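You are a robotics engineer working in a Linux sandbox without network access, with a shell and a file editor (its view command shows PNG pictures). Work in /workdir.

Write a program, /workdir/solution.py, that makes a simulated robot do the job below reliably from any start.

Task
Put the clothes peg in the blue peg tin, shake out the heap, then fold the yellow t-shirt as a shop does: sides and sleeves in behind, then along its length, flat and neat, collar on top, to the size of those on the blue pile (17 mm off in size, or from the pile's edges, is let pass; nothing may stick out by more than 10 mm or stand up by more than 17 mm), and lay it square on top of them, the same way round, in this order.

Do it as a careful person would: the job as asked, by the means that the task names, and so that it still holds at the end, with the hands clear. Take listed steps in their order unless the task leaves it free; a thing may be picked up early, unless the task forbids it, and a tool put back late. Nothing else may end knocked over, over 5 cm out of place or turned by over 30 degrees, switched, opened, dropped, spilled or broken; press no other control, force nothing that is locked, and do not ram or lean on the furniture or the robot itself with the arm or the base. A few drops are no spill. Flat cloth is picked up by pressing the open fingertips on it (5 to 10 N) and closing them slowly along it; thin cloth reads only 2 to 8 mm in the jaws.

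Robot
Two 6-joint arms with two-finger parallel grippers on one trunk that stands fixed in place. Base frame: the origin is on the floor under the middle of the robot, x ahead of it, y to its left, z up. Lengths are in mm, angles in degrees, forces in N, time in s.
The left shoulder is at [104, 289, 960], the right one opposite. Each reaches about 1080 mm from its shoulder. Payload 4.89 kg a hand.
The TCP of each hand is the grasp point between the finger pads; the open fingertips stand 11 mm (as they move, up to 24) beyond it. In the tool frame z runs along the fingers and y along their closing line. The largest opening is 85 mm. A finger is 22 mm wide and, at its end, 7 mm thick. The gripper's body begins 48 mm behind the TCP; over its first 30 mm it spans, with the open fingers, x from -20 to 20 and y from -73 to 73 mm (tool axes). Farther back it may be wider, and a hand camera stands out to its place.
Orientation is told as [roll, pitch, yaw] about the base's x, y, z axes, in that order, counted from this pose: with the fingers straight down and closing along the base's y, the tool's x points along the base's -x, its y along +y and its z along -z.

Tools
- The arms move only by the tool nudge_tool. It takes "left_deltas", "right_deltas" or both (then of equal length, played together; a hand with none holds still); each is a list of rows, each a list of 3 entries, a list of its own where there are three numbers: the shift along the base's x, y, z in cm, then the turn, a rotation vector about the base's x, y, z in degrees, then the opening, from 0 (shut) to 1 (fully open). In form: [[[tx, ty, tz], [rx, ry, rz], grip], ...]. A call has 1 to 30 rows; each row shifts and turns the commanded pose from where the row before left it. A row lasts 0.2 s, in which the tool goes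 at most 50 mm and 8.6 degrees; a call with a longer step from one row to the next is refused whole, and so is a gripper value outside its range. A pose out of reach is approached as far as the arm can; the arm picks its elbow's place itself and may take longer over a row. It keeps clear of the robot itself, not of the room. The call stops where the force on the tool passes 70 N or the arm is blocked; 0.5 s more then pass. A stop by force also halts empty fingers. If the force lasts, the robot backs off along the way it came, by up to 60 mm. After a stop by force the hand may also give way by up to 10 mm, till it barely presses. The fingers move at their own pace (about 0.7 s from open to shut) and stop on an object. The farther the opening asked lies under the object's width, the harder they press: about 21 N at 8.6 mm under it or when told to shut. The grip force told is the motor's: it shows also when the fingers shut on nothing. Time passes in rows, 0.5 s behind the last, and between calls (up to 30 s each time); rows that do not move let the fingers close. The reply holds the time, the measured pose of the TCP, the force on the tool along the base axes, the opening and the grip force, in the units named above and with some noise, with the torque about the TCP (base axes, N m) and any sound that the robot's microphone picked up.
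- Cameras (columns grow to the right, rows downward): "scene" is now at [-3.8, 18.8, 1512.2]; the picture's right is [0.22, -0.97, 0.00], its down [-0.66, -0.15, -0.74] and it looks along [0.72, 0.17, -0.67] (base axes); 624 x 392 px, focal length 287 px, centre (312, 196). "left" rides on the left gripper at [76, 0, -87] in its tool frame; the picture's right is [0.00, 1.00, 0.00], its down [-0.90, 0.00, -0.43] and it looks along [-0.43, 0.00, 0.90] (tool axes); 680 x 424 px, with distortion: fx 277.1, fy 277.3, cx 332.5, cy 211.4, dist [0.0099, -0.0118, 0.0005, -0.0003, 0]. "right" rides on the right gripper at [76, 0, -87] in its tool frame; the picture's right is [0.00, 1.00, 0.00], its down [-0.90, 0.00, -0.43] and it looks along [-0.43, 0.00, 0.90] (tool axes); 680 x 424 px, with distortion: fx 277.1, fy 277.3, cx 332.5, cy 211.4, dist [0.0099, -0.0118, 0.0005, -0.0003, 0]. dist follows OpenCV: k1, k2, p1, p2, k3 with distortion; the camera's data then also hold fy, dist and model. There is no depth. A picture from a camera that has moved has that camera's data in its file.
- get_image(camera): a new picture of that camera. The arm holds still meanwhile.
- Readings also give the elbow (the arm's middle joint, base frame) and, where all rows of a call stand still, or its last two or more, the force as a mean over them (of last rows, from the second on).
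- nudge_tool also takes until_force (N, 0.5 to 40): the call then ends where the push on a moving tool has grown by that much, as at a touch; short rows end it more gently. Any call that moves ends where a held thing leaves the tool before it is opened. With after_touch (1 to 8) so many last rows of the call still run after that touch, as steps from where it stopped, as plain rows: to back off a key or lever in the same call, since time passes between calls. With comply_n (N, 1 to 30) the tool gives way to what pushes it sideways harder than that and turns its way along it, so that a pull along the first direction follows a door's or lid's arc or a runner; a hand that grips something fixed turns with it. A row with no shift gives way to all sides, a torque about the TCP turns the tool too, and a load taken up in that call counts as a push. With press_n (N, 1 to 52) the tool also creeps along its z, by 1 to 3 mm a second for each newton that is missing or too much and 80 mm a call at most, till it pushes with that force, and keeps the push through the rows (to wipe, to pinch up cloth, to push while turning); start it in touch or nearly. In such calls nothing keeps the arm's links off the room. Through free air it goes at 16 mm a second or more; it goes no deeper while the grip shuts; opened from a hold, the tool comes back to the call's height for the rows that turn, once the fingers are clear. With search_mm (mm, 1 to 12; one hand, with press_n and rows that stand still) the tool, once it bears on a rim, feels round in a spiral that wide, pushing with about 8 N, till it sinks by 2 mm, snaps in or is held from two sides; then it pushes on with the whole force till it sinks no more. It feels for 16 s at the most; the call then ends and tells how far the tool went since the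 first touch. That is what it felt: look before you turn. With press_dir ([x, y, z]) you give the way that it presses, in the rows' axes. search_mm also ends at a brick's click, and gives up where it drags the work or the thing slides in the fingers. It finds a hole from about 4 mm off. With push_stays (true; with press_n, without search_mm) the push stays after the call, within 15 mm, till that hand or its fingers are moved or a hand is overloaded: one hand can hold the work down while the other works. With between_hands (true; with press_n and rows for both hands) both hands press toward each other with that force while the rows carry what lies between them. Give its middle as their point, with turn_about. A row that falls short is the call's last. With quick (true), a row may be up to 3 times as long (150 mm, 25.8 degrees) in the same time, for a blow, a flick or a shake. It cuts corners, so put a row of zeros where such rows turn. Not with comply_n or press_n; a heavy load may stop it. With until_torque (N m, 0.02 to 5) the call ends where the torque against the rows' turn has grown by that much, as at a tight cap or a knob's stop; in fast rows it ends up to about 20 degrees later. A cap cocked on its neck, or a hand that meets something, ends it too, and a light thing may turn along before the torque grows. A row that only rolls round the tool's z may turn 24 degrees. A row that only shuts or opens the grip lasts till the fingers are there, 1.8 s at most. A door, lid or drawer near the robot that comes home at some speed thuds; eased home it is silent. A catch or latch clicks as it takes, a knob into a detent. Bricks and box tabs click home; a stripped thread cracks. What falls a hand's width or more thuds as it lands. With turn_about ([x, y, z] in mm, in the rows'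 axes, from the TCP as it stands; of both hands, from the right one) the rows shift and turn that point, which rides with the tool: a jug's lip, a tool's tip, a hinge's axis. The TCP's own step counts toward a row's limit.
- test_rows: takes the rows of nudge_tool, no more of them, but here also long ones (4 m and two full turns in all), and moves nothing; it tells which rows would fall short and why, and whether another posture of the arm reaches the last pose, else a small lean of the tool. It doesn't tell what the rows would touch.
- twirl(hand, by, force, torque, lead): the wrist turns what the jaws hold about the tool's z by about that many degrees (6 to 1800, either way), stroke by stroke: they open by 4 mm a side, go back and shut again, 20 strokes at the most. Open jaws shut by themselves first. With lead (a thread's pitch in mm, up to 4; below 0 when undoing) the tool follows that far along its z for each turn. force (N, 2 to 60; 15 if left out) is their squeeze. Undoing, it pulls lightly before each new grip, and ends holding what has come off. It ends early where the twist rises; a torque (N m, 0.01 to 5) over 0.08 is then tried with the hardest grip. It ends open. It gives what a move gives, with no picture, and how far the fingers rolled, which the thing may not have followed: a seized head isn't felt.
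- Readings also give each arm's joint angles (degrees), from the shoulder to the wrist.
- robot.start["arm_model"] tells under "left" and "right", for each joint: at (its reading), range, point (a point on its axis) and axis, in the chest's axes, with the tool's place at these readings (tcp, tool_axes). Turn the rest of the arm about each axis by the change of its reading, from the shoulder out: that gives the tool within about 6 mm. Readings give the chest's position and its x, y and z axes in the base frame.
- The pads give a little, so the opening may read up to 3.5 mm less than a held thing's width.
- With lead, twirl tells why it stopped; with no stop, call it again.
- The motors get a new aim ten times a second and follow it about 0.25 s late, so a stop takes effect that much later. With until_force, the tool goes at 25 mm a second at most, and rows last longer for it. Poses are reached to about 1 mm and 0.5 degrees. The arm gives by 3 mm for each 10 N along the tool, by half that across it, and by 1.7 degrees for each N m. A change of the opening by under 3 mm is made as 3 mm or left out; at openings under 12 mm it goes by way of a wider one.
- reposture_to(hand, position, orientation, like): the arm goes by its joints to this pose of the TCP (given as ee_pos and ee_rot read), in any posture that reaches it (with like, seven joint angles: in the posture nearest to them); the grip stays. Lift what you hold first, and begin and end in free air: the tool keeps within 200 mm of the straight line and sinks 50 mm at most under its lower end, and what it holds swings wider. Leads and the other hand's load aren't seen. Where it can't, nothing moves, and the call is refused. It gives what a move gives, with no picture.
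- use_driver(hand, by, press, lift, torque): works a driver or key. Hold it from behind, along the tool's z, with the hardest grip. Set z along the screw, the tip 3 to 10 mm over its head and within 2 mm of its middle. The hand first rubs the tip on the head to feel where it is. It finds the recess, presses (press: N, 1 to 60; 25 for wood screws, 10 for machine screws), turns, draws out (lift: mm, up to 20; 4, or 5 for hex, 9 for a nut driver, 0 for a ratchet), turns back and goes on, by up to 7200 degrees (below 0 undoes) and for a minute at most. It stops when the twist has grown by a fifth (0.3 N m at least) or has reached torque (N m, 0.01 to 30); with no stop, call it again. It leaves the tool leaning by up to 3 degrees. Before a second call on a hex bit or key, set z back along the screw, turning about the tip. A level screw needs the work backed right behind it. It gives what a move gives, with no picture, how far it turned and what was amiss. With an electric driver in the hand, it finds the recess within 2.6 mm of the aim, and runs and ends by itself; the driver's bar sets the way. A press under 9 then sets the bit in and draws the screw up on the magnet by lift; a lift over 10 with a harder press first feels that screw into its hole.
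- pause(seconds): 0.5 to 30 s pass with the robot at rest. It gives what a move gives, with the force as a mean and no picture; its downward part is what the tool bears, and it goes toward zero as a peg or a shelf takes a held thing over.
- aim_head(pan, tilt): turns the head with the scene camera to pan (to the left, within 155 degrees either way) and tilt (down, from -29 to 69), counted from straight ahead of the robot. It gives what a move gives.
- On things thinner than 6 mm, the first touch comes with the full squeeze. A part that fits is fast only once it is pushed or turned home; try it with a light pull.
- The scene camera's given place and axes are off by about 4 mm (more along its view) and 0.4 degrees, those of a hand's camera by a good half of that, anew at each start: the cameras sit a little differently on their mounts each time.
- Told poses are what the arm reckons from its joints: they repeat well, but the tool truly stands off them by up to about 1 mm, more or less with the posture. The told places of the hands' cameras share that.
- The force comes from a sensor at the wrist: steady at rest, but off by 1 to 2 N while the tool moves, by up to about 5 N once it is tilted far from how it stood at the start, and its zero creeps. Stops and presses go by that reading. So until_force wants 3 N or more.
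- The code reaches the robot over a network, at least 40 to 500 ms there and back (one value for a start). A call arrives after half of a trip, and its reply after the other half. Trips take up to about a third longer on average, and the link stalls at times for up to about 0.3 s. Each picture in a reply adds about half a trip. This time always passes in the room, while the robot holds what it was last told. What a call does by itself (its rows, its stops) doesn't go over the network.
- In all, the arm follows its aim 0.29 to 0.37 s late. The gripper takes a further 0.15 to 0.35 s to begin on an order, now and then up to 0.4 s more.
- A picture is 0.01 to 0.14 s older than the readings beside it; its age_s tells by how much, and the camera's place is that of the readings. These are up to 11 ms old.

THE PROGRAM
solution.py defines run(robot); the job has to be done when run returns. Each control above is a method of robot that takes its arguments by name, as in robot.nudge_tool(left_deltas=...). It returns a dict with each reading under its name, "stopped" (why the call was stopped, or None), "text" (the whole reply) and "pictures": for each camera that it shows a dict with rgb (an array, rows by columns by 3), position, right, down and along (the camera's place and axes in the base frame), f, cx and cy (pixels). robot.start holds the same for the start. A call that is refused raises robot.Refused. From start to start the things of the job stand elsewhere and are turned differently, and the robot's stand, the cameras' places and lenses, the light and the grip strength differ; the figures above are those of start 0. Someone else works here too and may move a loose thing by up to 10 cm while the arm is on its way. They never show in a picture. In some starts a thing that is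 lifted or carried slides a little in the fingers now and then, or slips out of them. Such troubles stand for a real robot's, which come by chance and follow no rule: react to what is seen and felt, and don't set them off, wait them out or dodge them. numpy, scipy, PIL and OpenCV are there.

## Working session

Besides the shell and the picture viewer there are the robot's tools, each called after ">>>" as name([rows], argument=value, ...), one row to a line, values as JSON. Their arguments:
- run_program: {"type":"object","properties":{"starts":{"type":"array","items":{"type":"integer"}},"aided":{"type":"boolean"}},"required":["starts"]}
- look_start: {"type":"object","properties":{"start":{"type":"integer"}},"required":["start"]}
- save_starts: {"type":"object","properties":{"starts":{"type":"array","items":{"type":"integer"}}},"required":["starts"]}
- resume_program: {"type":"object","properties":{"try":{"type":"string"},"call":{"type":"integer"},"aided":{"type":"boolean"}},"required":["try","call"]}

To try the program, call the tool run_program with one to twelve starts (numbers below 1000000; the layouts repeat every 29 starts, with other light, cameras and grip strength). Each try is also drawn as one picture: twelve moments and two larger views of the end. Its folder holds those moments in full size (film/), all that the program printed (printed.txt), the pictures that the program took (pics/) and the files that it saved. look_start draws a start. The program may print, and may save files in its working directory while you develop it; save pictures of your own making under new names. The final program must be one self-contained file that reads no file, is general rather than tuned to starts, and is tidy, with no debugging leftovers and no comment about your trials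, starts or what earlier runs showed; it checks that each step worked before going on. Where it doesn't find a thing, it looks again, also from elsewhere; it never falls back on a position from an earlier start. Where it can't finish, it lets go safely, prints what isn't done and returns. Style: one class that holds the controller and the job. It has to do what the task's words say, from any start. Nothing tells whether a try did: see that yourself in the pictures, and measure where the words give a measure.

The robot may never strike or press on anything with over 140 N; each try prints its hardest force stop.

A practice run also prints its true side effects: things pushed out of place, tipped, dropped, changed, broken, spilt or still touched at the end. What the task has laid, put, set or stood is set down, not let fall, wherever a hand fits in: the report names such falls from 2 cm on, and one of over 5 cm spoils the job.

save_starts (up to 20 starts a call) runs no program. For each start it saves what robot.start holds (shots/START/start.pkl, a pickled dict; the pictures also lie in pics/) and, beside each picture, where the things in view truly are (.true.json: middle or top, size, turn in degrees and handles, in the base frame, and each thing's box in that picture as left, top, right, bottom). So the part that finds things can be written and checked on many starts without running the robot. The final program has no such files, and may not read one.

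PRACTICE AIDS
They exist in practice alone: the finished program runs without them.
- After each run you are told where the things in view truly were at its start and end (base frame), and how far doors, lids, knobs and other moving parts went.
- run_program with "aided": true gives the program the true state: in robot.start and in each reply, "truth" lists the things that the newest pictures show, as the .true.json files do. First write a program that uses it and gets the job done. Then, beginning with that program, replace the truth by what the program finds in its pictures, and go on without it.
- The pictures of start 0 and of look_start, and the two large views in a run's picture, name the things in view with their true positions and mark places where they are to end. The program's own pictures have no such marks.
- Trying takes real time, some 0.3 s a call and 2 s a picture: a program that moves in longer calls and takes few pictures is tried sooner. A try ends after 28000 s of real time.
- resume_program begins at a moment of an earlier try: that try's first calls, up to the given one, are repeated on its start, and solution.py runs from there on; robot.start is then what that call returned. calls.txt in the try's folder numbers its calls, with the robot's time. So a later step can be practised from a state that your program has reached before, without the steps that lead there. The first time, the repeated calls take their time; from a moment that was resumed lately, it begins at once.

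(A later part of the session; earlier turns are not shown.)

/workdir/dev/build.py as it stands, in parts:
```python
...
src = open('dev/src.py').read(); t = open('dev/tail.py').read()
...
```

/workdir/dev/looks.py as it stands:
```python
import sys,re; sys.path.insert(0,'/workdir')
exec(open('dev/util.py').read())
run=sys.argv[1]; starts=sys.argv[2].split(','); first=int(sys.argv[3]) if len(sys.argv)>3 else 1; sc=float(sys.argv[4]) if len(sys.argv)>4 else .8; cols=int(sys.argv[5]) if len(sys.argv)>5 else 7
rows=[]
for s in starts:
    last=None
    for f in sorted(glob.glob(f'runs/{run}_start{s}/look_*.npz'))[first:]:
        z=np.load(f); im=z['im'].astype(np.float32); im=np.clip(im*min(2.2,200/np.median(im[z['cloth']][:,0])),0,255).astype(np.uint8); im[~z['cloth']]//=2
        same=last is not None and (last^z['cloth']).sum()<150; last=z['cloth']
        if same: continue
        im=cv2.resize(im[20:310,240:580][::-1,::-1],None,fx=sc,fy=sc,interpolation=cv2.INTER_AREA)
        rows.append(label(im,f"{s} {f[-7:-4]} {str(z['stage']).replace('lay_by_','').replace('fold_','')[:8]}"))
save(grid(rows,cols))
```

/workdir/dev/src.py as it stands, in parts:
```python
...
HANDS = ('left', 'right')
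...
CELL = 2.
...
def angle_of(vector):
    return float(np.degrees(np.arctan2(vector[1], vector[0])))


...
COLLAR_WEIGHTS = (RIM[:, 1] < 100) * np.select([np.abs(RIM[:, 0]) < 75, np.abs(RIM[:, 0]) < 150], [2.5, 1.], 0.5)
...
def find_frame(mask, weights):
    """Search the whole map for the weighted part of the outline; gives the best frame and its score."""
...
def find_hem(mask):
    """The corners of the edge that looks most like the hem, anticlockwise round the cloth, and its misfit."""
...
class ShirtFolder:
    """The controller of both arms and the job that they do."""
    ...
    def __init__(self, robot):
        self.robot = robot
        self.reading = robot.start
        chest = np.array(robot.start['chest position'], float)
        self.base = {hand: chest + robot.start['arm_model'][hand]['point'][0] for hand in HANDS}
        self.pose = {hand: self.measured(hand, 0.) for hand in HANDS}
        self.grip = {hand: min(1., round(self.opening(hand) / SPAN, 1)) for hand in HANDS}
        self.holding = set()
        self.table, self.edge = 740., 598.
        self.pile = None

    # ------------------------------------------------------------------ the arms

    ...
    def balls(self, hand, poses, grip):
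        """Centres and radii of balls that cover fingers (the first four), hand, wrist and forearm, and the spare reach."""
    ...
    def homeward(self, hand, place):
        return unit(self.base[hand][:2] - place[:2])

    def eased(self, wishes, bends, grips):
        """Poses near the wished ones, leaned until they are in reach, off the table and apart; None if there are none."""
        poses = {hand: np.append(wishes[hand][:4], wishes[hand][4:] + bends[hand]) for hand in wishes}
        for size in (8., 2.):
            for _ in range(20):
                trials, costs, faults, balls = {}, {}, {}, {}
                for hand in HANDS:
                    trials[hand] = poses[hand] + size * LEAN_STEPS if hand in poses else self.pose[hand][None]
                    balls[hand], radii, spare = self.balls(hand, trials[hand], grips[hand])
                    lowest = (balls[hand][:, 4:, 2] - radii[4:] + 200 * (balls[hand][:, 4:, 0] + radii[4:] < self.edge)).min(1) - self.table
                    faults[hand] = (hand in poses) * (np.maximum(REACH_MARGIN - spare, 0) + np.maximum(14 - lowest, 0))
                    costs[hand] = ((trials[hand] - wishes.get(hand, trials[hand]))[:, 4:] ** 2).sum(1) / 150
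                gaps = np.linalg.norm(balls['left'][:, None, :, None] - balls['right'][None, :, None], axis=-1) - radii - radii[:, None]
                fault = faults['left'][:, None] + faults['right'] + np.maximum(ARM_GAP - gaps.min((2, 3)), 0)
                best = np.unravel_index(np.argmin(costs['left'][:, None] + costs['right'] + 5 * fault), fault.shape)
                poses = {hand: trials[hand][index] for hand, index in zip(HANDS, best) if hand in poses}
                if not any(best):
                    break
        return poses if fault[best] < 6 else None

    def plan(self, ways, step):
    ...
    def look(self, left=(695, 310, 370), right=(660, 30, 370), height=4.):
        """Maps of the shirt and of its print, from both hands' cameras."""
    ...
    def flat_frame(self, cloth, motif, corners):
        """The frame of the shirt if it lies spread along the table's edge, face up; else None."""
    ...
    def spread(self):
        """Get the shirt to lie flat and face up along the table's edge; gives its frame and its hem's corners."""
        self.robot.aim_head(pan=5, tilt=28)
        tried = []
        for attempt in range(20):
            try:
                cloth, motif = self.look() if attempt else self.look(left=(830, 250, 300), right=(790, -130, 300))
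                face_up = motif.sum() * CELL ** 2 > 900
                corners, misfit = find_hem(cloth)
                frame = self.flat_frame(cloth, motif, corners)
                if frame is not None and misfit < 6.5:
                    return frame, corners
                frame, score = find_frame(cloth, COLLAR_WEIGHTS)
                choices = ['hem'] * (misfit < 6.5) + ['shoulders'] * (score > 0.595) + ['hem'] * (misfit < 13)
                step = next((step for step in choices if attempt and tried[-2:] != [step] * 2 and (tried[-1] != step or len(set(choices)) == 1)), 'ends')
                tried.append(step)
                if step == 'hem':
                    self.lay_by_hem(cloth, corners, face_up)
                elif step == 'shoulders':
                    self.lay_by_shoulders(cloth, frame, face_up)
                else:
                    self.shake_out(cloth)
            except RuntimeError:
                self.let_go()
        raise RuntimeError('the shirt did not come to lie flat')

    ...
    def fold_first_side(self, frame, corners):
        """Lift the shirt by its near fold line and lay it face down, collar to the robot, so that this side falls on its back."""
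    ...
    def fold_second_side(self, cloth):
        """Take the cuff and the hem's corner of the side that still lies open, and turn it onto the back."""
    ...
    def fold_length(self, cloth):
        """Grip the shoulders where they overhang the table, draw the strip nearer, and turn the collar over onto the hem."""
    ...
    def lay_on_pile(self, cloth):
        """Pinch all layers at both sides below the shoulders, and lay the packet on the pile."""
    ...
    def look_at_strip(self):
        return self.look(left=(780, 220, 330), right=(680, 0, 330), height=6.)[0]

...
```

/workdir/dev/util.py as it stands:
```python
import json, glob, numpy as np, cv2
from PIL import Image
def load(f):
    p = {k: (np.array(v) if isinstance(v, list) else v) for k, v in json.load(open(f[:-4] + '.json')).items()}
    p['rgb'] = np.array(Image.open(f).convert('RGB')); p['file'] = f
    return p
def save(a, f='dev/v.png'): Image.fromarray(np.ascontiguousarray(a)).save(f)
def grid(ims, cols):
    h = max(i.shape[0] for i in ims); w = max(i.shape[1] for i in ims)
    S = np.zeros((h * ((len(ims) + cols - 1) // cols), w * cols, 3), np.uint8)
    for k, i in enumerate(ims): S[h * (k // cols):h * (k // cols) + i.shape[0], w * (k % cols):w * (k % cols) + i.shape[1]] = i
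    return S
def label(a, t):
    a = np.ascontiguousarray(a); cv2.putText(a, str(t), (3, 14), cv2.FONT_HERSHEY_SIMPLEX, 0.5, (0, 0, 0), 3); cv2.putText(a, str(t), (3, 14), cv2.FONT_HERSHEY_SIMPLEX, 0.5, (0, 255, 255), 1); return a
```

```bash
cd /workdir; cat dev/tail.py; echo ------; cat dev/variant.py; echo -----; cat dev/build.py; echo ----; cat dev/xb.py; echo ----; cat dev/x2.py; echo -----; cat dev/mock.py
```

```text
# ---------------------------------------------------------------- development only
import re, time, pickle, traceback
STARTS = __STARTS__
def say(*a):
    with open('log.txt', 'a') as f: print(*a, file=f)
def short(v):
    if isinstance(v, np.ndarray): return np.round(v, 1).tolist() if v.size < 12 else '#'
    if isinstance(v, dict): return {k: short(x) for k, x in v.items()} if 'rgb' not in v else 'pic'
    if isinstance(v, (list, tuple)): return [short(x) for x in v]
    if isinstance(v, (float, np.floating)): return round(float(v), 2)
    return v
def traced(f):
    def g(*a, **k):
        r = f(*a, **k); say('   ', f.__name__, '->', short(r)); return r
    return g
find_frame = traced(find_frame); find_hem = traced(find_hem)
class Spy:
    def __init__(self, robot): self._r = robot; self.n = 0; self.t0 = time.time(); self.shirt = None; self.t = 0
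    def __getattr__(self, k):
        f = getattr(self._r, k)
        if k in ('start', 'Refused'): return f
        def g(**kw):
            r = f(**kw); self.n += 1
            for t in r.get('truth') or []:
                if k == 'get_image' and kw['camera'] != 'scene' and t['name'] == 'yellow t-shirt' and t != self.shirt and t['top_z'] < 900:
                    self.shirt = t; say('    TRUTH', self.n, kw, {a: b for a, b in t.items() if a not in ('name', 'box', 'centre')})
            if k == 'nudge_tool':
                self.t = r['time_s']
                note = ' | '.join(l for l in r['text'].split('\n') if not re.match(r'(time_s|left_|right_|chest|head|left joints|right joints)', l))
                say(f"n={self.n} t={r['time_s']:.1f} real={time.time()-self.t0:.0f} rows={[len(v) for a, v in kw.items() if 'deltas' in a]} {[a for a in kw if 'deltas' not in a]} stop={r['stopped']}",
                    *[f"{h[0].upper()} {r[h+'_ee_pos']} F{r[h+'_wrist_force']} o={r[h+'_opening']}" for h in HANDS], note[:200])
            return r
        return g
class Dev(ShirtFolder):
    limit = 300
    def send(self, poses, grips, **k):
        if self.robot.t > self.limit: raise TimeoutError
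        gap = self.clearance({**self.pose, **poses}, {h: max(grips.get(h, [self.grip[h]])) for h in HANDS}).min()
        if gap < 11: say('    GAP', round(gap))
        try: return super().send(poses, grips, **k)
        finally:
            for h in poses:
                e = np.linalg.norm(self.measured(h, 0)[:3] - poses[h][-1][:3])
                if e > 6 and not k: say('    LAG', h, round(e))
    def snap(self):
        for c in self.snaps: self.picture(c)
    snaps = ('scene',)
    def pictures_from(self, places):
        self.pics = super().pictures_from(places); return self.pics
    def look(self, *a, **k):
        r = super().look(*a, **k)
        ims = [lay_on_map(p, p['rgb'], self.table + k.get('height', 4.)) for p in self.pics]
        im = np.where((ims[0][1] & ((GRID[..., 1] > 170) | ~ims[-1][1]))[..., None], ims[0][0], ims[-1][0])
        np.savez_compressed(f'look_{self.robot.n:03d}.npz', cloth=r[0], motif=r[1], im=im.astype(np.uint8), stage=self.stage)
        return r
def staged(name):
    f = getattr(ShirtFolder, name)
    def g(self, *a, **k):
        self.stage = name; say('==', name, short(a), short(k))
        try: return f(self, *a, **k)
        except RuntimeError as e:
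            say('   ERROR', name, e)
            if name != 'shake_out' and ('cut short' in str(e) or 'place is out' in str(e)) and 'held thing' not in str(e): raise ValueError(str(e))
            raise
    setattr(Dev, name, g)
for n in __STAGES__: staged(n)
for n in __TRACED__: setattr(Dev, n, traced(getattr(ShirtFolder, n)))
def run(robot):
    d = Dev(Spy(robot)); d.stage = ''
    s = STARTS.get(tuple(round(x) for x in robot.start['left_ee_pos']), -1)
    __VARIANT__
    try: d.run()
    except Exception as e:
        say(traceback.format_exc()); print('FAILED', d.stage, repr(e)[:90])
    say('pile', short(d.pile))
------
say('start', s)
-----
import sys, pickle, glob, re
starts = {tuple(round(x) for x in pickle.load(open(f, 'rb'))['left_ee_pos']): int(f.split('/')[1]) for f in glob.glob('shots/*/start.pkl')}
src = open('dev/src.py').read(); t = open('dev/tail.py').read()
has = lambda ns: repr([n for n in ns.split() if f'def {n}(' in src])
t = t.replace('__STARTS__', repr(starts)).replace('__VARIANT__', open('dev/variant.py').read().strip().replace('\n', '\n    '))
t = t.replace('__STAGES__', has('stow_peg take_peg set_peg_down find_pile shake_out lay_by_shoulders lay_by_hem fold_first_side fold_second_side fold_length push_pile lay_on_pile let_go pull_sleeves fold_hem adjust pat_flat'))
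t = t.replace('__TRACED__', has('see_peg_and_tin choose_pinch loose_end lowest_point flat_frame packet_frame print_faces_head strip_frame'))
open('solution.py', 'w').write(src + t)
----
# build an experiment for resume_program: src + tail + dev/NAME.py (defines exp(d))
import sys, subprocess
subprocess.run([sys.executable, 'dev/build.py'], check=True)
s = open('solution.py').read()
s += '''
class Start(dict):
    pass
def run(robot):
    spy = Spy(robot)
    st = dict(robot.start)
    st.setdefault('chest position', [0, 0, 960.])
    st.setdefault('arm_model', {'left': {'point': [np.array([60., 420, 0])]}, 'right': {'point': [np.array([60., -420, 0])]}})
    spy.start = st
    d = Dev(spy); d.stage = 'exp'; d.limit = 1e9
    for h in HANDS:
        if d.opening(h) < 9: d.grip[h] = 0.
    try: exp(d)
    except Exception as e:
        say(traceback.format_exc()); print('FAILED', d.stage, repr(e)[:200])
''' + open(f'dev/{sys.argv[1]}.py').read()
open('solution.py', 'w').write(s)
compile(s, 'solution.py', 'exec')
----
def exp(d):
    d.snaps = ('scene', 'left', 'right')
    cloth, motif = d.look()
    corners, misfit = find_hem(cloth)
    frame = d.flat_frame(cloth, motif, corners)
    d.fold_sides(frame, corners)
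    cloth, motif = d.look(left=(730, 310, 330), right=(690, 30, 330), height=8.)
    d.fold_onto(cloth, d.strip_frame(cloth, motif)[0], np.array([760., 150., 0.]), d.table)
    d.look(left=(730, 170, 250), right=None, height=15.)
-----
import sys, os, pickle, time
sys.path.insert(0, '/workdir'); os.makedirs('/tmp/m', exist_ok=True)
import numpy as np, cv2
import solution as S
from solution import *
os.chdir('/tmp/m')
def clip(poly, n, c):
    out = []
    for a, b in zip(poly, np.roll(poly, -1, 0)):
        da, db = a @ n - c, b @ n - c
        if da <= 0: out.append(a)
        if da * db < 0: out.append(a + (b - a) * da / (da - db))
    return np.array(out)
def fold(polys, n, c):
    n = np.array(n, float); out = []
    for p in polys:
        a, b = clip(p, n, c), clip(p, -n, -c)
        if len(a): out.append(a)
        if len(b): out.append(b - 2 * (b @ n - c)[:, None] * n)
    return out
def rect(c, w, l, a): return to_table(np.array([*c, a]), np.array([(-w, -l), (w, -l), (w, l), (-w, l)]) / 2)
class Fake:
    class Refused(Exception): pass
    def __init__(s, start, pile):
        s.start = pickle.load(open(f'/workdir/shots/{start}/start.pkl', 'rb')); s.r = dict(s.start); s.t = 0
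        s.R = {h: Rotation.from_euler('xyz', s.r[h + '_ee_rot'], degrees=True).as_matrix() @ DOWN for h in HANDS}
        s.P = {h: np.array(s.r[h + '_ee_pos']) for h in HANDS}; s.g = {h: 1 for h in HANDS}
        s.peg = (np.array([850., 420]), -30); s.pile = pile; s.inpeg = False
        s.frame = np.array([810., 40, 0]); s.polys = [np.array([(-70, -70), (70, -80), (90, -20), (150, -20), (150, 30), (70, 70), (-70, 70.)])]; s.front = False; s.hangprint = True
        s.F = ShirtFolder(s)
    def aim_head(s, **k): return s.r
    def nudge_tool(s, **k):
        s.r = dict(s.r); s.r['stopped'] = None; s.r['text'] = ''
        for h in HANDS:
            rows = k.get(h + '_deltas', [])
            assert len(rows) <= 30
            for d, rv, g in rows:
                m = 3 if k.get('quick') else 1
                assert np.linalg.norm(d) <= 5 * m and np.linalg.norm(rv) <= 8.6 * m and 0 <= g <= 1, (d, rv, g)
                s.P[h] = s.P[h] + 10 * np.array(d); s.R[h] = Rotation.from_rotvec(rv, degrees=True).as_matrix() @ s.R[h]
                tip = s.P[h] + 24 * s.R[h][:, 2]
                if g == 0 and s.g[h] > 0 and np.linalg.norm(tip[:2] - s.peg[0]) < 10 and tip[2] < 750 and s.peg[0][1] < 500: s.inpeg = True
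                if g > 0 and s.inpeg: s.inpeg = False; s.peg = (tip[:2], 0)
                s.g[h] = g
                if 'until_force' in k and tip[2] < 739: s.r['stopped'] = 'touch'; break
                assert tip[2] > 737 or tip[0] < 597, tip
                s.r[h + '_ee_pos'] = s.P[h].tolist(); s.r[h + '_ee_rot'] = Rotation.from_matrix(s.R[h] @ DOWN).as_euler('xyz', degrees=True).tolist()
                s.F.reading = s.r; sp = s.F.balls(h, s.F.measured(h, 0), 0)[2][0]
                if sp < 8: print('SPARE', h, round(sp), np.round(tip), list(k))
            s.r[h + '_ee_pos'] = np.round(s.P[h], 1).tolist(); s.r[h + '_ee_rot'] = Rotation.from_matrix(s.R[h] @ DOWN).as_euler('xyz', degrees=True).tolist()
            s.r[h + '_opening'] = 85 * s.g[h] or (15 if s.inpeg else 3)
        s.t += 0.9 + 0.2 * max(len(v) for a, v in k.items() if 'deltas' in a); s.r['time_s'] = s.t
        return s.r
    def get_image(s, camera):
        p = dict(s.start['pictures'][camera]); s.t += .4
        if camera != 'scene':
            R = s.R[camera]; p.update(position=s.P[camera] + R @ [76, 0, -87], right=R @ [0, 1, 0], down=R @ unit([-.9, 0, -.43]), along=R @ unit([-.43, 0, .9]))
        else: p.update(right=np.array([0, -1., 0]), down=np.array([-.47, 0, -.883]), along=np.array([.883, 0, -.47]))
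        im = np.zeros_like(p['rgb']); im[:] = (165, 168, 140)
        def draw(P, z, c):
            P = np.c_[P, np.full(len(P), z)] if z else P
            cv2.fillPoly(im, [np.round(np.c_[project(p, P)] * 16).astype(np.int32)], c, shift=4)
        draw(rect((920, 540), 90, 120, 0), 766, (60, 92, 130)); draw(rect(s.peg[0], 16, 72, s.peg[1]), 748, (170, 120, 60))
        draw(to_table(s.pile, np.array([(-94, -105), (-50, -114), (0, -98), (50, -114), (94, -105), (94, 114), (-94, 114)])), 778, (75, 125, 150))
        up = [h for h in HANDS if s.g[h] == 0 and s.P[h][2] > 950]
        if len(up) == 1:
            for a in (0, 60, 120): draw(s.P[up[0]] + np.array([(0, 0, 0), (*(50 * heading(a)), -300), (0, 0, -425), (*(-50 * heading(a)), -300)]), 0, (220, 170, 60))
        elif len(up) == 2:
            m = (s.P['left'] + s.P['right']) / 2
            draw(m + np.array([(0, 160, 0), (0, -160, 0), (0, -160, -400), (0, 160, -400)]), 0, (220, 170, 60))
            if s.hangprint: draw(m + np.array([(0, 40, -90), (0, -40, -90), (0, -40, -120), (0, 40, -120)]), 0, (60, 110, 50))
        else:
            for q in s.polys: draw(to_table(s.frame, q), 744, (220, 170, 60))
            if s.front: draw(to_table(s.frame, rect((6, 137), 27, 89, 0)), 744, (60, 110, 50))
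        p['rgb'] = im
        return {'pictures': {camera: p}}
def trial(start, pile, mirror, kind):
    f = Fake(start, np.array(pile, float))
    class M(Dev):
        limit = 900
        def shake_out(s, *a):
            super().shake_out(*a)
            if kind == 2: f.polys = fold([OUTLINE], (0, -1), -125); f.frame = np.array([500., 180, 180]); f.front = False; return
            n = unit([-309 * mirror, -405]) * -1; f.polys = fold([OUTLINE], n, n @ (251 * mirror, 113))
            f.frame = np.array([870., max(115, pile[1] + 395) + 125 * mirror, 37.3 * mirror])
        def lay_by_shoulders(s, *a):
            f.hangprint = mirror > 0
            super().lay_by_shoulders(*a); m, ang, _ = s.held_line(); c = 90 * np.sign(m[1] - 180)
            f.frame = np.array([*(m[:2] + 55 * heading(c)), c]); f.polys = [OUTLINE]; f.front = True
            if kind == 1: f.polys = fold([OUTLINE], (0, -1), -60); f.front = False
        def lay_by_hem(s, *a):
            f.hangprint = mirror < 0
            super().lay_by_hem(*a); m, ang, _ = s.held_line(); c = -90 * np.sign(m[1] - 180)
            f.front = True
            f.frame = np.array([*(m[:2] + 400 * heading(c)), c]); f.polys = [OUTLINE]
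        def fold_first_side(s, *a):
            super().fold_first_side(*a); f.front = False; f.frame = np.array([544., 82, 180]); f.polys = fold([OUTLINE], (1, 0), 94.5)
        def fold_second_side(s, *a):
            super().fold_second_side(*a); f.polys = fold(f.polys, (-1, 0), 94.5)
        def fold_length(s, *a):
            super().fold_length(*a); f.polys = fold(f.polys, (0, 1), 229); f.frame = np.array([855., 82, 0]); f.front = True
        def hang(s, *a):
            s.swapped = a[0] is not None and a[0]['left'][0] < a[0]['right'][0] - 200
            if s.swapped: f.hangprint = not f.hangprint
            return super().hang(*a)
    say('######', start, pile, mirror, kind)
    d = M(Spy(f)); d.stage = ''; t = time.process_time()
    try: d.run()
    except Exception as e: say(traceback.format_exc()); print('FAILED', d.stage, repr(e))
    print(start, 'sim', round(f.t), 'calls', d.robot.n, 'cpu', round(time.process_time() - t, 1))
if __name__ == '__main__':
    open('log.txt', 'w')
    for a in [(0, (826, -380, -22), 1, 0), (1, (737, -239, 2), -1, 1), (2, (860, -340, 22), -1, 2), (3, (824, -218, -15), 1, 1)]: trial(*a)
```

```bash
cd /workdir; python - <<'EOF'
s = open('dev/src.py').read()
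old = s[s.index("        tried = []\n"):s.index("                if step == 'hem':")]
new = '''        for _ in range(20):
            try:
                tried = self.tried
                cloth, motif = self.look() if tried else self.look(left=(830, 250, 300), right=(790, -130, 300))
                face_up = motif.sum() * CELL ** 2 > 900
                corners, misfit = find_hem(cloth)
                frame = self.flat_frame(cloth, motif, corners)
                if frame is not None and misfit < 6.5:
                    return frame, corners
                frame, score = find_frame(cloth, COLLAR_WEIGHTS)
                choices = ['hem'] * (misfit < 6.5) + ['shoulders'] * (score > 0.595) + ['hem'] * (misfit < 13)
                end_for_end = face_up and misfit < 6.5 and abs(angle_of(corners[1] - corners[0])) < 30
                again = end_for_end or len(set(choices)) == 1
                step = next((step for step in choices if tried and tried[-2:] != [step] * 2 and (again or tried[-1] != step)), 'ends')
                tried.append(step)
'''
s = s.replace(old, new).replace("        self.pile = None\n", "        self.pile = None\n        self.tried = []\n")
open('dev/src.py', 'w').write(s)
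EOF
cat > dev/x3.py <<'EOF'
def exp(d):
    d.snaps = ('scene', 'left', 'right')
    d.pile = np.array([768., -245, 25]), 189., 229.
    d.tried = ['ends', 'hem']
    d.fold_first_side(*d.spread())
    d.fold_second_side(d.look_at_strip())
    d.fold_length(d.look_at_strip())
    d.lay_on_pile(d.look(left=(720, 190, 250), right=(700, -50, 250), height=14.)[0])
    d.look(left=(700, 100, 370), right=(d.pile[0][0] - 10, d.pile[0][1], 300), height=54.)
EOF
python dev/xb.py x3; python dev/mock.py
```

```text
FAILED lay_on_pile ValueError('a place is out of reach')
0 sim 184 calls 100 cpu 3.0
1 sim 254 calls 136 cpu 4.3
2 sim 227 calls 120 cpu 3.6
3 sim 221 calls 120 cpu 3.5
/workdir/dev/mock.py:62: RuntimeWarning: invalid value encountered in cast
  cv2.fillPoly(im, [np.round(np.c_[project(p, P)] * 16).astype(np.int32)], c, shift=4)
```

>>> resume_program(try="013_start4", call=63, aided=true)

```text
start 4: the program ran to its end; ended at 290 s after 49 calls; force stops 0; side effects: cook tee is still touched; picture: runs/016_start4/film.png
truly, at the start (base frame, mm): clothes peg middle [878.0, 439.0, 745.0], turned -75.0 degrees; peg tin top [920.0, 540.0, 744.0], turned -90.0 degrees; yellow t-shirt middle [813.0, 54.0, 772.0], its own corners (two of the hem, then the upper outer ends) [[734.0, 50.0, 741.0], [806.0, 59.0, 741.0], [862.0, -44.0, 741.0], [758.0, 131.0, 741.0]], the middle of its top edge [897.0, 32.0, 745.0], 20% lying open; folded blue t-shirt middle [768.0, -245.0, 771.0], turned -65.0 degrees; folded blue t-shirt middle [775.0, -239.0, 750.0], turned -67.0 degrees
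truly, at the end (base frame, mm): clothes peg middle [917.0, 542.0, 749.0], turned -90.0 degrees; peg tin top [920.0, 540.0, 744.0], turned -90.0 degrees; yellow t-shirt middle [761.0, 309.0, 987.0], its own corners (two of the hem, then the upper outer ends) [[987.0, 358.0, 867.0], [979.0, 367.0, 1044.0], [644.0, 305.0, 961.0], [664.0, 265.0, 774.0]], the middle of its top edge [571.0, 261.0, 1017.0], 13% lying open; blue peg tin middle [920.0, 540.0, 755.0], turned -90.0 degrees; red napkin middle [1131.0, 476.0, 758.0], its own corners [[1149.0, 469.0, 748.0], [1183.0, 395.0, 750.0], [1109.0, 361.0, 741.0], [1029.0, 578.0, 741.0]], 33% lying open
FAILED fold_first_side ValueError('a move was cut short: stopped in row 23 (left hand): the arm was blocked (arm near the other arm); the commanded pose is now the measured one')
```

```bash
cd /workdir; cut -c1-330 runs/016_start4/log.txt; ls runs/016_start4 runs/016_start4/pics
```

```text
n=2 t=154.6 real=4 rows=[1, 1] [] stop=None L [692.9, 309.6, 1133.6] F[-0.5, 0.2, 0.2] o=85.3 R [657.7, 30.1, 1133.8] F[0.2, 0.1, -0.9] o=85.3 
    TRUTH 3 {'camera': 'left'} {'corners': [[568.0, 261.0, 730.0], [645.0, -10.0, 751.0], [963.0, 0.0, 756.0], [1043.0, 256.0, 752.0]], 'top_z': 768.0, 'own_corners': [[654.0, 20.0, 765.0], [947.0, 50.0, 751.0], [1032.0, 267.0, 758.0], [568.0, 261.0, 730.0]], 'lies_open': 0.86, 'neck': [801.0, 355.0, 742.0]}
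    find_hem -> [[[649.2, -10.1], [972.4, 0.5]], 5.6]
    flat_frame -> None
    find_frame -> [[805.7, 369.8, 90.0], 0.93]
== lay_by_hem ['#', [[649.2, -10.1], [972.4, 0.5]], np.True_] {}
    choose_pinch -> None
    choose_pinch -> {'left': [957.9, 13.1, 744.1, -13.1, -19.5, 4.5], 'right': [680.4, 5.4, 742.3, 1.9, -8.0, -0.3]}
n=5 t=159.5 real=15 rows=[14, 14] [] stop=None L [950.5, 14.9, 768.4] F[-1.7, 1.1, 1.6] o=34.4 R [677.3, 5.9, 768.3] F[0.5, 0.0, 1.0] o=34.0 
n=6 t=165.8 real=66 rows=[3, 3] ['press_n', 'press_dir'] stop=None L [950.6, 15.1, 768.4] F[-2.3, 0.8, 6.6] o=4.0 R [677.6, 6.4, 767.8] F[1.1, 1.6, 7.0] o=6.7 
n=7 t=169.8 real=101 rows=[15, 15] [] stop=None L [848.0, 248.2, 1190.5] F[-0.4, 0.6, 0.9] o=4.0 R [703.8, 25.7, 1191.1] F[-0.5, 0.0, -1.3] o=6.1 
n=8 t=170.9 real=108 rows=[1, 1] [] stop=None L [851.8, 253.2, 1191.0] F[-1.7, -0.6, 1.4] o=4.0 R [699.8, 21.0, 1191.0] F[0.0, 0.3, -0.9] o=6.1 
n=9 t=172.0 real=118 rows=[1, 1] [] stop=None L [854.5, 257.4, 1190.8] F[-1.9, -0.8, 1.3] o=4.0 R [696.5, 16.2, 1190.2] F[0.1, 0.8, -0.9] o=6.1 
n=10 t=174.3 real=135 rows=[7, 7] ['quick'] stop=None L [853.1, 255.0, 1191.1] F[-0.7, -0.5, 2.0] o=4.0 R [698.5, 18.4, 1190.6] F[-0.6, 0.1, -1.0] o=6.1 
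    print_faces_head -> True
n=12 t=181.8 real=190 rows=[30, 30] [] stop=None L [926.9, 124.9, 912.7] F[-0.7, 0.3, 0.0] o=3.6 R [654.6, 120.6, 912.6] F[-0.1, 0.3, -0.5] o=4.8 
n=13 t=184.8 real=207 rows=[7, 7] [] stop=None L [925.8, -10.5, 781.0] F[-1.2, 0.8, 0.5] o=38.9 R [652.9, -18.3, 780.8] F[-0.7, 0.1, -0.5] o=38.0 
n=14 t=188.3 real=213 rows=[13, 13] [] stop=None L [691.4, 310.2, 1130.6] F[0.0, 1.1, 0.4] o=85.3 R [657.1, 29.3, 1130.3] F[0.7, -0.2, -1.1] o=85.3 
    TRUTH 15 {'camera': 'left'} {'corners': [[592.0, 268.0, 755.0], [623.0, -34.0, 748.0], [937.0, -34.0, 754.0], [956.0, 267.0, 746.0]], 'top_z': 775.0, 'own_corners': [[628.0, -14.0, 767.0], [921.0, 8.0, 746.0], [950.0, 195.0, 741.0], [612.0, 223.0, 741.0]], 'lies_open': 0.8, 'neck': [787.0, 321.0, 742.0]}
    find_hem -> [[[631.8, -39.6], [946.5, -30.5]], 3.43]
    flat_frame -> None
    find_frame -> [[788.6, 337.8, 88.0], 0.84]
== lay_by_shoulders ['#', [788.6, 337.8, 88.0], np.True_] {}
    choose_pinch -> {'left': [911.6, 277.4, 741.0, -2.0, 0.0, -0.0], 'right': [670.5, 284.9, 742.9, -2.0, -12.0, 0.4]}
n=17 t=192.8 real=225 rows=[12, 12] [] stop=None L [910.8, 277.4, 765.2] F[-0.9, 1.2, 2.8] o=34.0 R [664.6, 284.3, 766.6] F[0.1, 0.3, 3.4] o=34.9 
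n=18 t=199.1 real=276 rows=[3, 3] ['press_n', 'press_dir'] stop=None L [910.9, 276.7, 765.6] F[-1.8, -0.6, 7.5] o=6.7 R [665.0, 284.5, 767.3] F[-1.0, 0.1, 6.3] o=2.3 
n=19 t=203.1 real=309 rows=[15, 15] [] stop=None L [836.5, 234.4, 1161.7] F[-1.6, 0.3, 1.0] o=3.1 R [714.6, 40.6, 1160.9] F[-0.5, 0.2, -1.1] o=2.3 
n=20 t=204.1 real=316 rows=[1, 1] [] stop=None L [840.2, 239.7, 1161.9] F[-2.0, -0.9, 2.1] o=3.1 R [710.6, 35.2, 1161.5] F[-0.3, 0.2, -1.0] o=2.3 
n=21 t=205.2 real=323 rows=[1, 1] [] stop=None L [844.2, 243.9, 1161.8] F[-1.3, -0.8, 2.2] o=3.1 R [707.9, 30.8, 1161.0] F[-0.2, 0.5, -0.6] o=2.3 
n=22 t=206.4 real=330 rows=[1, 1] [] stop=None L [846.4, 249.1, 1161.7] F[-1.6, -0.7, 1.4] o=3.1 R [704.4, 26.3, 1160.9] F[0.6, 1.6, -0.8] o=2.3 
n=23 t=208.7 real=346 rows=[7, 7] ['quick'] stop=None L [845.6, 246.6, 1161.8] F[-2.3, 0.0, 1.6] o=3.1 R [706.0, 28.8, 1161.1] F[-0.2, 0.4, -0.8] o=2.3 
    print_faces_head -> False
n=25 t=217.0 real=402 rows=[30, 30] [] stop=None L [914.6, 272.2, 850.3] F[-1.2, 0.7, -0.6] o=3.1 R [668.1, 266.6, 850.1] F[0.0, 0.4, -0.6] o=2.3 
n=26 t=219.9 real=421 rows=[4, 4] [] stop=None L [914.6, 346.1, 782.0] F[-0.6, 0.4, 0.1] o=38.4 R [666.9, 338.7, 779.9] F[-0.4, 0.0, -0.5] o=38.4 
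n=27 t=223.4 real=428 rows=[11, 11] [] stop=None L [691.8, 311.5, 1132.1] F[-0.5, 0.3, 0.5] o=84.8 R [657.5, 29.8, 1131.2] F[0.5, 0.3, -0.4] o=85.3 
    TRUTH 28 {'camera': 'left'} {'corners': [[645.0, 349.0, 754.0], [648.0, -29.0, 743.0], [949.0, -28.0, 751.0], [950.0, 351.0, 752.0]], 'top_z': 773.0, 'own_corners': [[648.0, -29.0, 743.0], [949.0, -28.0, 751.0], [966.0, 274.0, 741.0], [652.0, 244.0, 763.0]], 'lies_open': 0.89, 'neck': [791.0, 386.0, 742.0]}
    find_hem -> [[[649.6, -24.8], [956.3, -25.2]], 4.91]
    flat_frame -> None
    find_frame -> [[793.8, 402.9, 91.5], 0.73]
== lay_by_hem ['#', [[649.6, -24.8], [956.3, -25.2]], np.True_] {}
    choose_pinch -> {'left': [667.3, -4.4, 741.0, 14.9, 0.0, 0.0], 'right': [942.4, 4.1, 745.8, 74.9, -8.3, -30.9]}
n=30 t=228.5 real=440 rows=[14, 14] [] stop=None L [666.1, -3.9, 765.8] F[0.1, 0.9, 2.1] o=34.0 R [939.3, -9.1, 766.8] F[-0.8, 0.2, 4.4] o=34.9 
n=31 t=234.8 real=486 rows=[3, 3] ['press_n', 'press_dir'] stop=None L [666.6, -3.6, 766.1] F[-1.3, 1.3, 7.8] o=4.0 R [939.4, -8.3, 767.9] F[-1.9, 0.2, 6.3] o=2.7 
n=32 t=239.0 real=515 rows=[16, 16] [] stop=None L [731.8, 263.6, 1191.9] F[-1.0, 1.2, 1.6] o=3.6 R [820.3, 12.9, 1190.1] F[-0.2, -0.5, -1.6] o=2.3 
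n=33 t=240.1 real=523 rows=[1, 1] [] stop=None L [728.8, 268.4, 1191.7] F[-2.1, 0.3, 1.6] o=3.6 R [822.0, 7.1, 1191.1] F[-0.6, -0.2, -0.8] o=2.3 
n=34 t=241.2 real=528 rows=[1, 1] [] stop=None L [727.4, 273.8, 1192.2] F[-1.1, -0.6, 1.0] o=3.6 R [823.7, 1.0, 1190.7] F[-0.6, 0.7, -1.1] o=2.3 
n=35 t=243.6 real=542 rows=[7, 7] ['quick'] stop=None L [728.3, 271.7, 1191.7] F[-1.1, 1.2, 1.4] o=3.6 R [822.7, 4.5, 1190.0] F[-0.2, 0.2, -0.9] o=2.3 
    print_faces_head -> False
n=37 t=252.1 real=593 rows=[30, 30] [] stop=None L [919.9, 6.4, 1128.6] F[-1.7, 0.6, 1.2] o=3.6 R [652.1, -5.4, 1129.5] F[0.6, 0.1, -1.0] o=2.3 
n=38 t=258.3 real=625 rows=[19, 19] [] stop=None L [926.9, 375.0, 782.4] F[-0.3, 0.8, -0.7] o=38.4 R [652.7, 367.8, 778.2] F[-0.5, 0.0, 0.0] o=38.4 
n=39 t=264.0 real=634 rows=[24, 24] [] stop=None L [691.6, 309.3, 1131.7] F[0.4, 0.6, -0.3] o=85.3 R [657.6, 28.7, 1130.0] F[0.1, -0.2, -1.2] o=84.8 
    TRUTH 40 {'camera': 'left'} {'corners': [[648.0, 406.0, 751.0], [618.0, 37.0, 750.0], [1038.0, 68.0, 748.0], [955.0, 406.0, 742.0]], 'top_z': 770.0, 'own_corners': [[955.0, 406.0, 742.0], [648.0, 406.0, 751.0], [618.0, 97.0, 741.0], [1038.0, 68.0, 748.0]], 'lies_open': 0.95, 'neck': [798.0, -15.0, 742.0]}
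    find_hem -> [[[955.5, 411.3], [650.7, 410.1]], 3.3]
    flat_frame -> [800.9, -25.5, -89.4]
== fold_first_side [[800.9, -25.5, -89.4], [[955.5, 411.3], [650.7, 410.1]]] {}
    choose_pinch -> {'left': [710.4, 395.4, 741.0, 90.2, -0.0, 0.0], 'right': [706.0, 13.4, 741.0, 90.2, -0.0, 0.0]}
n=42 t=269.0 real=644 rows=[15, 15] [] stop=None L [709.5, 394.5, 765.4] F[-0.1, 0.0, 2.6] o=33.6 R [706.1, 12.6, 765.0] F[-0.4, -0.3, 5.3] o=34.4 
n=43 t=275.3 real=687 rows=[3, 3] ['press_n', 'press_dir'] stop=None L [710.3, 394.8, 766.1] F[-1.4, 0.1, 8.0] o=5.2 R [706.5, 13.0, 766.2] F[0.6, 2.1, 6.8] o=4.0 
n=44 t=278.4 real=706 rows=[10, 10] [] stop=None L [775.2, 322.1, 1137.6] F[-1.3, 1.0, 1.9] o=4.8 R [773.9, -48.3, 1137.4] F[-1.4, -0.4, -0.8] o=4.0 
n=45 t=279.6 real=712 rows=[1, 1] [] stop=None L [775.9, 327.8, 1137.3] F[-1.0, 0.9, 1.7] o=4.8 R [773.7, -53.5, 1137.3] F[-0.5, 0.0, -0.8] o=4.0 
n=46 t=280.7 real=717 rows=[1, 1] [] stop=None L [776.3, 334.0, 1136.8] F[-0.5, -0.5, 1.3] o=4.8 R [773.3, -59.8, 1137.0] F[-0.8, 0.4, -1.4] o=4.0 
n=47 t=281.9 real=722 rows=[1, 1] [] stop=None L [775.7, 340.1, 1136.9] F[-0.4, -1.2, 1.5] o=4.8 R [773.7, -65.4, 1136.5] F[-0.3, 1.6, -0.7] o=4.0 
n=48 t=284.1 real=735 rows=[7, 7] ['quick'] stop=None L [775.3, 336.4, 1137.0] F[-0.9, -0.6, 1.9] o=4.8 R [773.7, -63.0, 1136.9] F[-0.8, 0.9, -0.5] o=4.0 
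n=49 t=289.6 real=768 rows=[30, 30] [] stop=stopped in row 23 (left hand): the arm was blocked (arm near the other arm); the commanded pose is now the measured one L [960.7, 357.1, 1120.0] F[-1.5, 0.5, 0.4] o=3.1 R [586.6, 269.8, 1121.1] F[0.2, 0.8, -1.0] o=4.0 stops so far: 1 | stopped in row 23 (left hand): the arm was blocked
    LAG left 497
    LAG right 443
   ERROR fold_first_side a move was cut short: stopped in row 23 (left hand): the arm was blocked (arm near the other arm); the commanded pose is now the measured one
Traceback (most recent call last):
  File "solution.py", line 995, in g
    try: return f(self, *a, **k)
                ~^^^^^^^^^^^^^^^
  File "solution.py", line 814, in fold_first_side
    self.carry([((*(end + (0, back)), self.table + up), 0., distance, 0.) for back, up in profile], 32.)
    ~~~~~~~~~~^^^^^^^^^^^^^^^^^^^^^^^^^^^^^^^^^^^^^^^^^^^^^^^^^^^^^^^^^^^^^^^^^^^^^^^^^^^^^^^^^^^^^^^^^^
  File "solution.py", line 599, in carry
    self.move(ways, step)
    ~~~~~~~~~^^^^^^^^^^^^
  File "solution.py", line 402, in move
    return self.send(*self.plan(ways, step), **options)
           ~~~~~~~~~^^^^^^^^^^^^^^^^^^^^^^^^^^^^^^^^^^^
  File "solution.py", line 975, in send
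    try: return super().send(poses, grips, **k)
                ~~~~~~~~~~~~^^^^^^^^^^^^^^^^^^^
  File "solution.py", line 398, in send
    raise RuntimeError('a move was cut short: %s' % (self.reading['stopped'] or 'out of reach'))
RuntimeError: a move was cut short: stopped in row 23 (left hand): the arm was blocked (arm near the other arm); the commanded pose is now the measured one

During handling of the above exception, another exception occurred:

Traceback (most recent call last):
  File "solution.py", line 1023, in run
    try: exp(d)
         ~~~^^^
  File "solution.py", line 1030, in exp
    d.fold_first_side(*d.spread())
    ~~~~~~~~~~~~~~~~~^^^^^^^^^^^^^
  File "solution.py", line 998, in g
    if name != 'shake_out' and ('cut short' in str(e) or 'place is out' in str(e)) and 'held thing' not in str(e): raise ValueError(str(e))
                                                                                                                   ^^^^^^^^^^^^^^^^^^^^^^^^
ValueError: a move was cut short: stopped in row 23 (left hand): the arm was blocked (arm near the other arm); the commanded pose is now the measured one

runs/016_start4:
calls.txt
film
film.png
log.txt
look_004.npz
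look_016.npz
look_029.npz
look_041.npz
pics
printed.txt
solution.py

runs/016_start4/pics:
084_right.json
084_right.png
087_left.json
087_left.png
088_right.json
088_right.png
096_scene.json
096_scene.png
101_left.json
101_left.png
102_right.json
102_right.png
111_scene.json
111_scene.png
116_left.json
116_left.png
117_right.json
117_right.png
125_scene.json
125_scene.png
130_left.json
130_left.png
131_right.json
131_right.png
```

View /workdir/runs/016_start4/film.png

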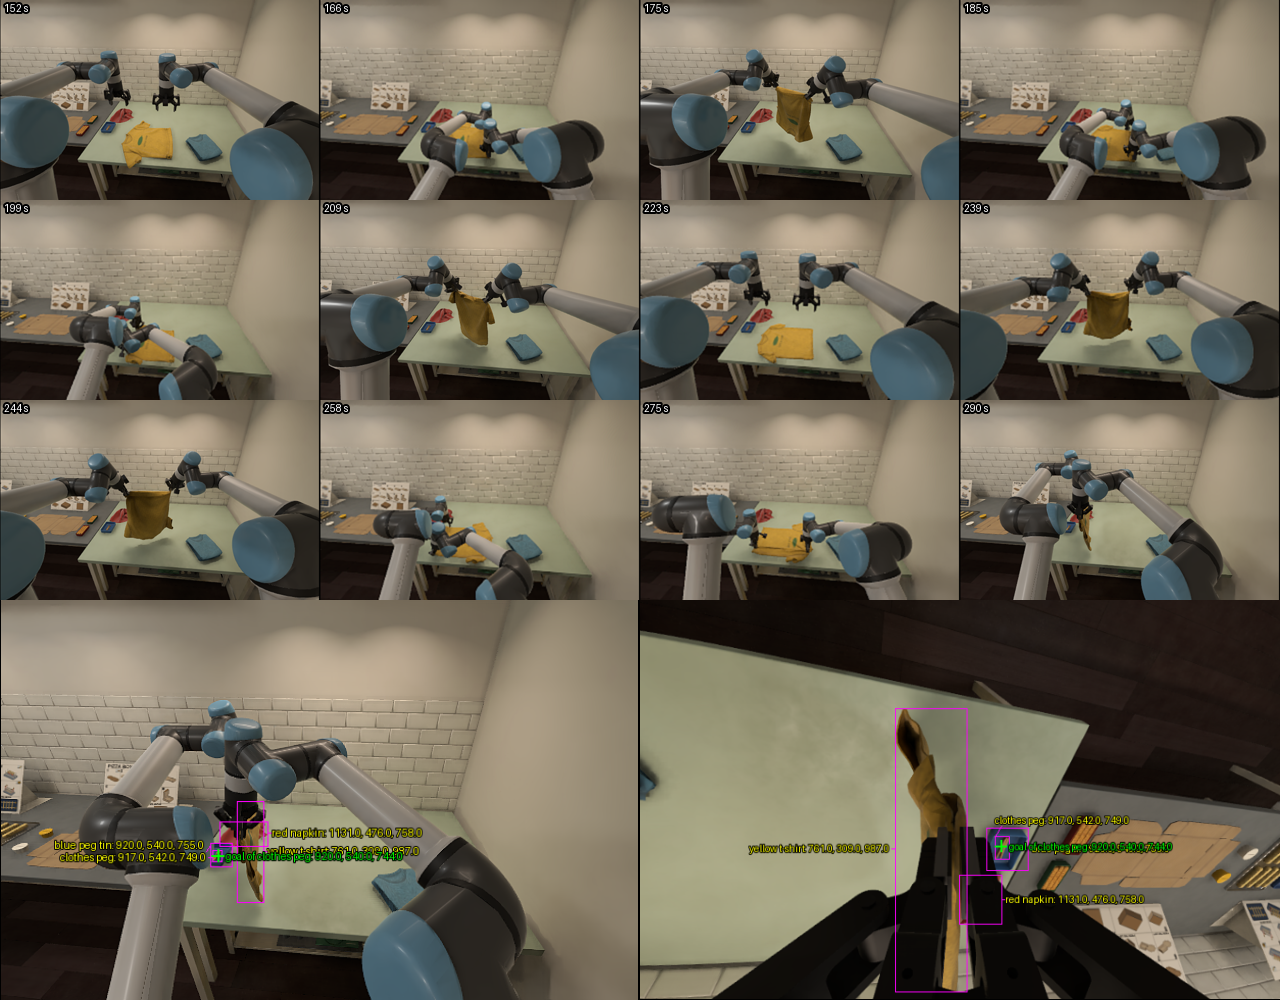

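```bash
cd /workdir; tail -5 runs/016_start4/calls.txt | cut -c1-600; grep -n "near the other\|meet the other" runs/*/log.txt | cut -c1-330 | grep "n=" ; python - <<'EOF'
import pickle, numpy as np
s = pickle.load(open('shots/4/start.pkl','rb'))
for h in ('left','right'):
    print(h, {k: np.round(v,2).tolist() for k,v in s['arm_model'][h].items()})
print([k for k in s])
EOF
python dev/looks.py 016 4 0 1 4
```

```text
108 279.6 s nudge_tool
109 280.7 s nudge_tool
110 281.9 s nudge_tool
111 284.1 s nudge_tool
112 289.6 s nudge_tool
runs/013_start0/log.txt:63:n=53 t=118.8 real=845 rows=[15, 15] [] stop=None L [875.9, 40.4, 805.8] F[-1.6, -1.6, -0.1] o=3.9 R [648.4, 92.0, 810.0] F[-0.3, 2.0, -0.7] o=4.5 left hand out of reach, approached as far as the arm can: row 5 (row 5: the arm would meet the other arm; short by 4.0 mm and 3.0 degrees)
runs/013_start1/log.txt:78:n=66 t=151.5 real=1071 rows=[14, 14] [] stop=None L [908.7, 306.3, 811.8] F[1.1, 1.6, 0.7] o=3.1 R [682.0, 272.9, 817.5] F[-0.2, 0.1, 0.1] o=2.5 left hand out of reach, approached as far as the arm can: row 6 (row 6: the arm would meet the other arm; short by 7.0 mm and 6.0 degrees)
runs/013_start3/log.txt:92:n=78 t=196.2 real=1396 rows=[14, 14] [] stop=None L [895.3, 294.2, 811.9] F[0.4, -0.8, 0.9] o=3.6 R [668.2, 259.8, 815.7] F[0.5, 0.8, -2.6] o=3.6 left hand out of reach, approached as far as the arm can: row 6 (row 6: the arm would meet the other arm; short by 6.0 mm and 5.0 degrees)
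runs/013_start4/log.txt:91:n=77 t=197.1 real=1432 rows=[14, 14] [] stop=None L [895.0, 286.2, 809.2] F[-1.4, 0.1, 1.4] o=4.4 R [665.7, 267.9, 816.0] F[-0.1, 0.1, -0.6] o=4.0 left hand out of reach, approached as far as the arm can: row 6 (row 6: the arm would meet the other arm; short by 9.0 mm and 5.0 degrees)
runs/013_start5/log.txt:140:n=121 t=294.0 real=2284 rows=[14, 14] [] stop=None L [962.8, 326.3, 809.0] F[-1.3, 0.6, -0.9] o=2.7 R [689.6, 339.5, 810.4] F[0.1, -0.9, -1.4] o=3.9 left hand out of reach, approached as far as the arm can: row 5 (row 5: the arm would meet the other arm; short by 11.0 mm and 5.0 degrees) | right hand 
runs/013_start7/log.txt:196:n=152 t=279.3 real=2432 rows=[15, 15] [] stop=None L [892.9, 328.1, 809.7] F[0.6, 0.1, -0.6] o=3.2 R [663.9, 306.5, 813.2] F[-0.3, -0.1, -0.2] o=3.2 left hand out of reach, approached as far as the arm can: row 6 (row 6: the arm would meet the other arm; short by 9.0 mm and 6.0 degrees) | right hand o
runs/013_start8/log.txt:153:n=123 t=273.1 real=2099 rows=[14, 14] [] stop=None L [904.3, 299.1, 809.5] F[0.1, 1.9, -0.6] o=4.4 R [675.3, 289.0, 810.3] F[2.8, 1.3, 0.4] o=3.2 left hand out of reach, approached as far as the arm can: row 6 (row 6: the arm would meet the other arm; short by 9.0 mm and 3.0 degrees) | right hand out 
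runs/016_start4/log.txt:64:n=49 t=289.6 real=768 rows=[30, 30] [] stop=stopped in row 23 (left hand): the arm was blocked (arm near the other arm); the commanded pose is now the measured one L [960.7, 357.1, 1120.0] F[-1.5, 0.5, 0.4] o=3.1 R [586.6, 269.8, 1121.1] F[0.2, 0.8, -1.0] o=4.0 stops so far: 1 | stopped in row 23 (leftTraceback (most recent call last):
  File "<stdin>", line 4, in <module>
    return _wrapfunc(a, 'round', decimals=decimals, out=out)
    return _wrapit(obj, method, *args, **kwds)
    result = getattr(arr, method)(*args, **kwds)
numpy._core._exceptions._UFuncOutputCastingError: Cannot cast ufunc 'multiply' output from dtype('float64') to dtype('bool') with casting rule 'same_kind'
```

View /workdir/dev/v.png

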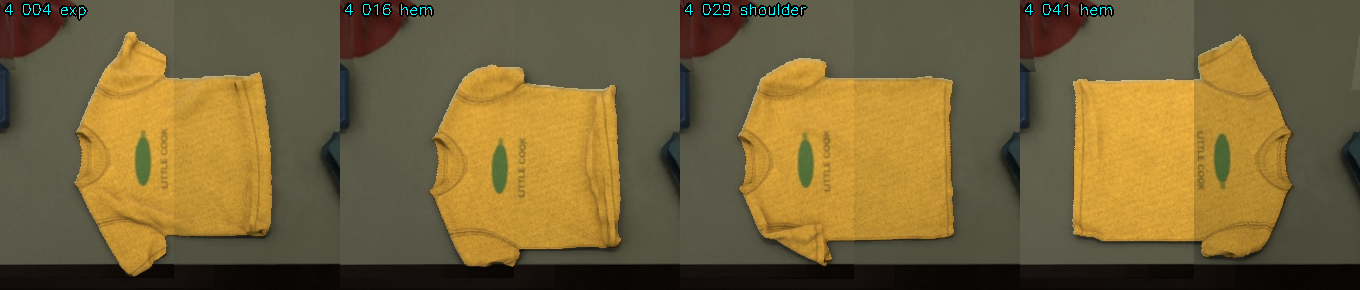

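```bash
cd /workdir; python - <<'EOF'
import pickle, numpy as np, sys
s = pickle.load(open('shots/4/start.pkl','rb'))
for h in ('left','right'):
    for k,v in s['arm_model'][h].items():
        print(h, k, np.round(np.array(v,float),2).tolist() if not isinstance(v,(str,bool)) else v)
sys.path.insert(0,'dev')
from src import *
class R: start = s
F = ShirtFolder(R)
for sh in (0,):
    P = {'left': np.array([960.7,357.1,1096,90.2-77,0,0]), 'right': np.array([586.6,269.8,1097,90.2-77,0,0])}
    for lean in (0,3,6,10):
        for h in HANDS: P[h][4:] = lean*F.homeward(h,P[h])
        (l,lr,ls),(r,rr,rs) = (F.balls(h,P[h],0) for h in HANDS)
        g = np.linalg.norm(l[0][:,None]-r[0][None],axis=-1)-lr[:,None]-rr
        i,j = np.unravel_index(g.argmin(), g.shape)
        print(lean, g.min(), i,j, l[0][i], r[0][j], ls, rs)
EOF
```

```text
left at [-14.8, 2.26, 0.0, 98.48, 100.7, 89.98, -14.8]
left range [[-170.0, 170.0], [-95.0, 112.0], [0.0, 0.0], [2.0, 164.0], [-66.0, 273.0], [-170.0, 170.0], [-175.0, 175.0]]
left point [[60.0, 420.0, 0.0], [95.2, 286.6, 0.0], [95.2, 286.6, 0.0], [78.0, 417.5, 424.7], [450.4, 515.9, 351.6], [482.8, 393.1, 351.6], [579.4, 418.6, 251.5]]
left axis [[0.0, 0.0, -1.0], [-0.26, 0.97, 0.0], [0.0, 0.0, 0.0], [-0.26, 0.97, 0.0], [0.26, -0.97, 0.0], [0.97, 0.26, -0.0], [0.0, 0.0, 1.0]]
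left slides [0.0, 0.0, 0.0, 0.0, 0.0, 0.0, 0.0]
left tcp [579.3, 418.5, 109.5]
left tool_axes [[-1.0, 0.0, 0.0], [0.0, 1.0, -0.0], [-0.0, -0.0, -1.0]]
right at [22.31, 14.27, 0.0, 85.52, 99.8, 90.01, 22.3]
right range [[-170.0, 170.0], [-95.0, 112.0], [0.0, 0.0], [2.0, 164.0], [-66.0, 273.0], [-170.0, 170.0], [-175.0, 175.0]]
right point [[60.0, -420.0, 0.0], [7.6, -292.3, 0.0], [7.6, -292.3, 0.0], [154.2, -373.8, 411.9], [511.6, -227.1, 345.3], [463.4, -109.6, 345.3], [556.0, -71.7, 245.3]]
right axis [[0.0, 0.0, 1.0], [-0.38, 0.93, 0.0], [0.0, 0.0, 0.0], [-0.38, 0.93, 0.0], [0.38, -0.93, 0.0], [-0.93, -0.38, -0.0], [0.0, -0.0, -1.0]]
right slides [0.0, 0.0, 0.0, 0.0, 0.0, 0.0, 0.0]
right tcp [556.0, -71.7, 103.2]
right tool_axes [[-1.0, -0.0, -0.0], [-0.0, 1.0, -0.0], [0.0, -0.0, -1.0]]
0 106.60746557662836 18 8 [ 637.01343012  465.85123703 1253.50390499] [ 586.6  269.8 1262. ] [-71.80618233] [-40.74342913]
3 111.58656129126362 18 7 [ 623.1737836   466.08610921 1247.63134835] [ 582.78921454  264.80797962 1216.83554417] [-56.86401384] [-25.82200074]
6 112.44118155435314 18 4 [ 609.54170582  466.31157319 1241.22804499] [ 574.62897977  289.75424159 1185.38282026] [-41.86869339] [-10.83192347]
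10 112.68256318006314 18 4 [ 591.74270644  466.59640575 1231.91032895] [ 570.87529168  284.83701714 1185.76723305] [-21.85923715] [9.19643685]
```

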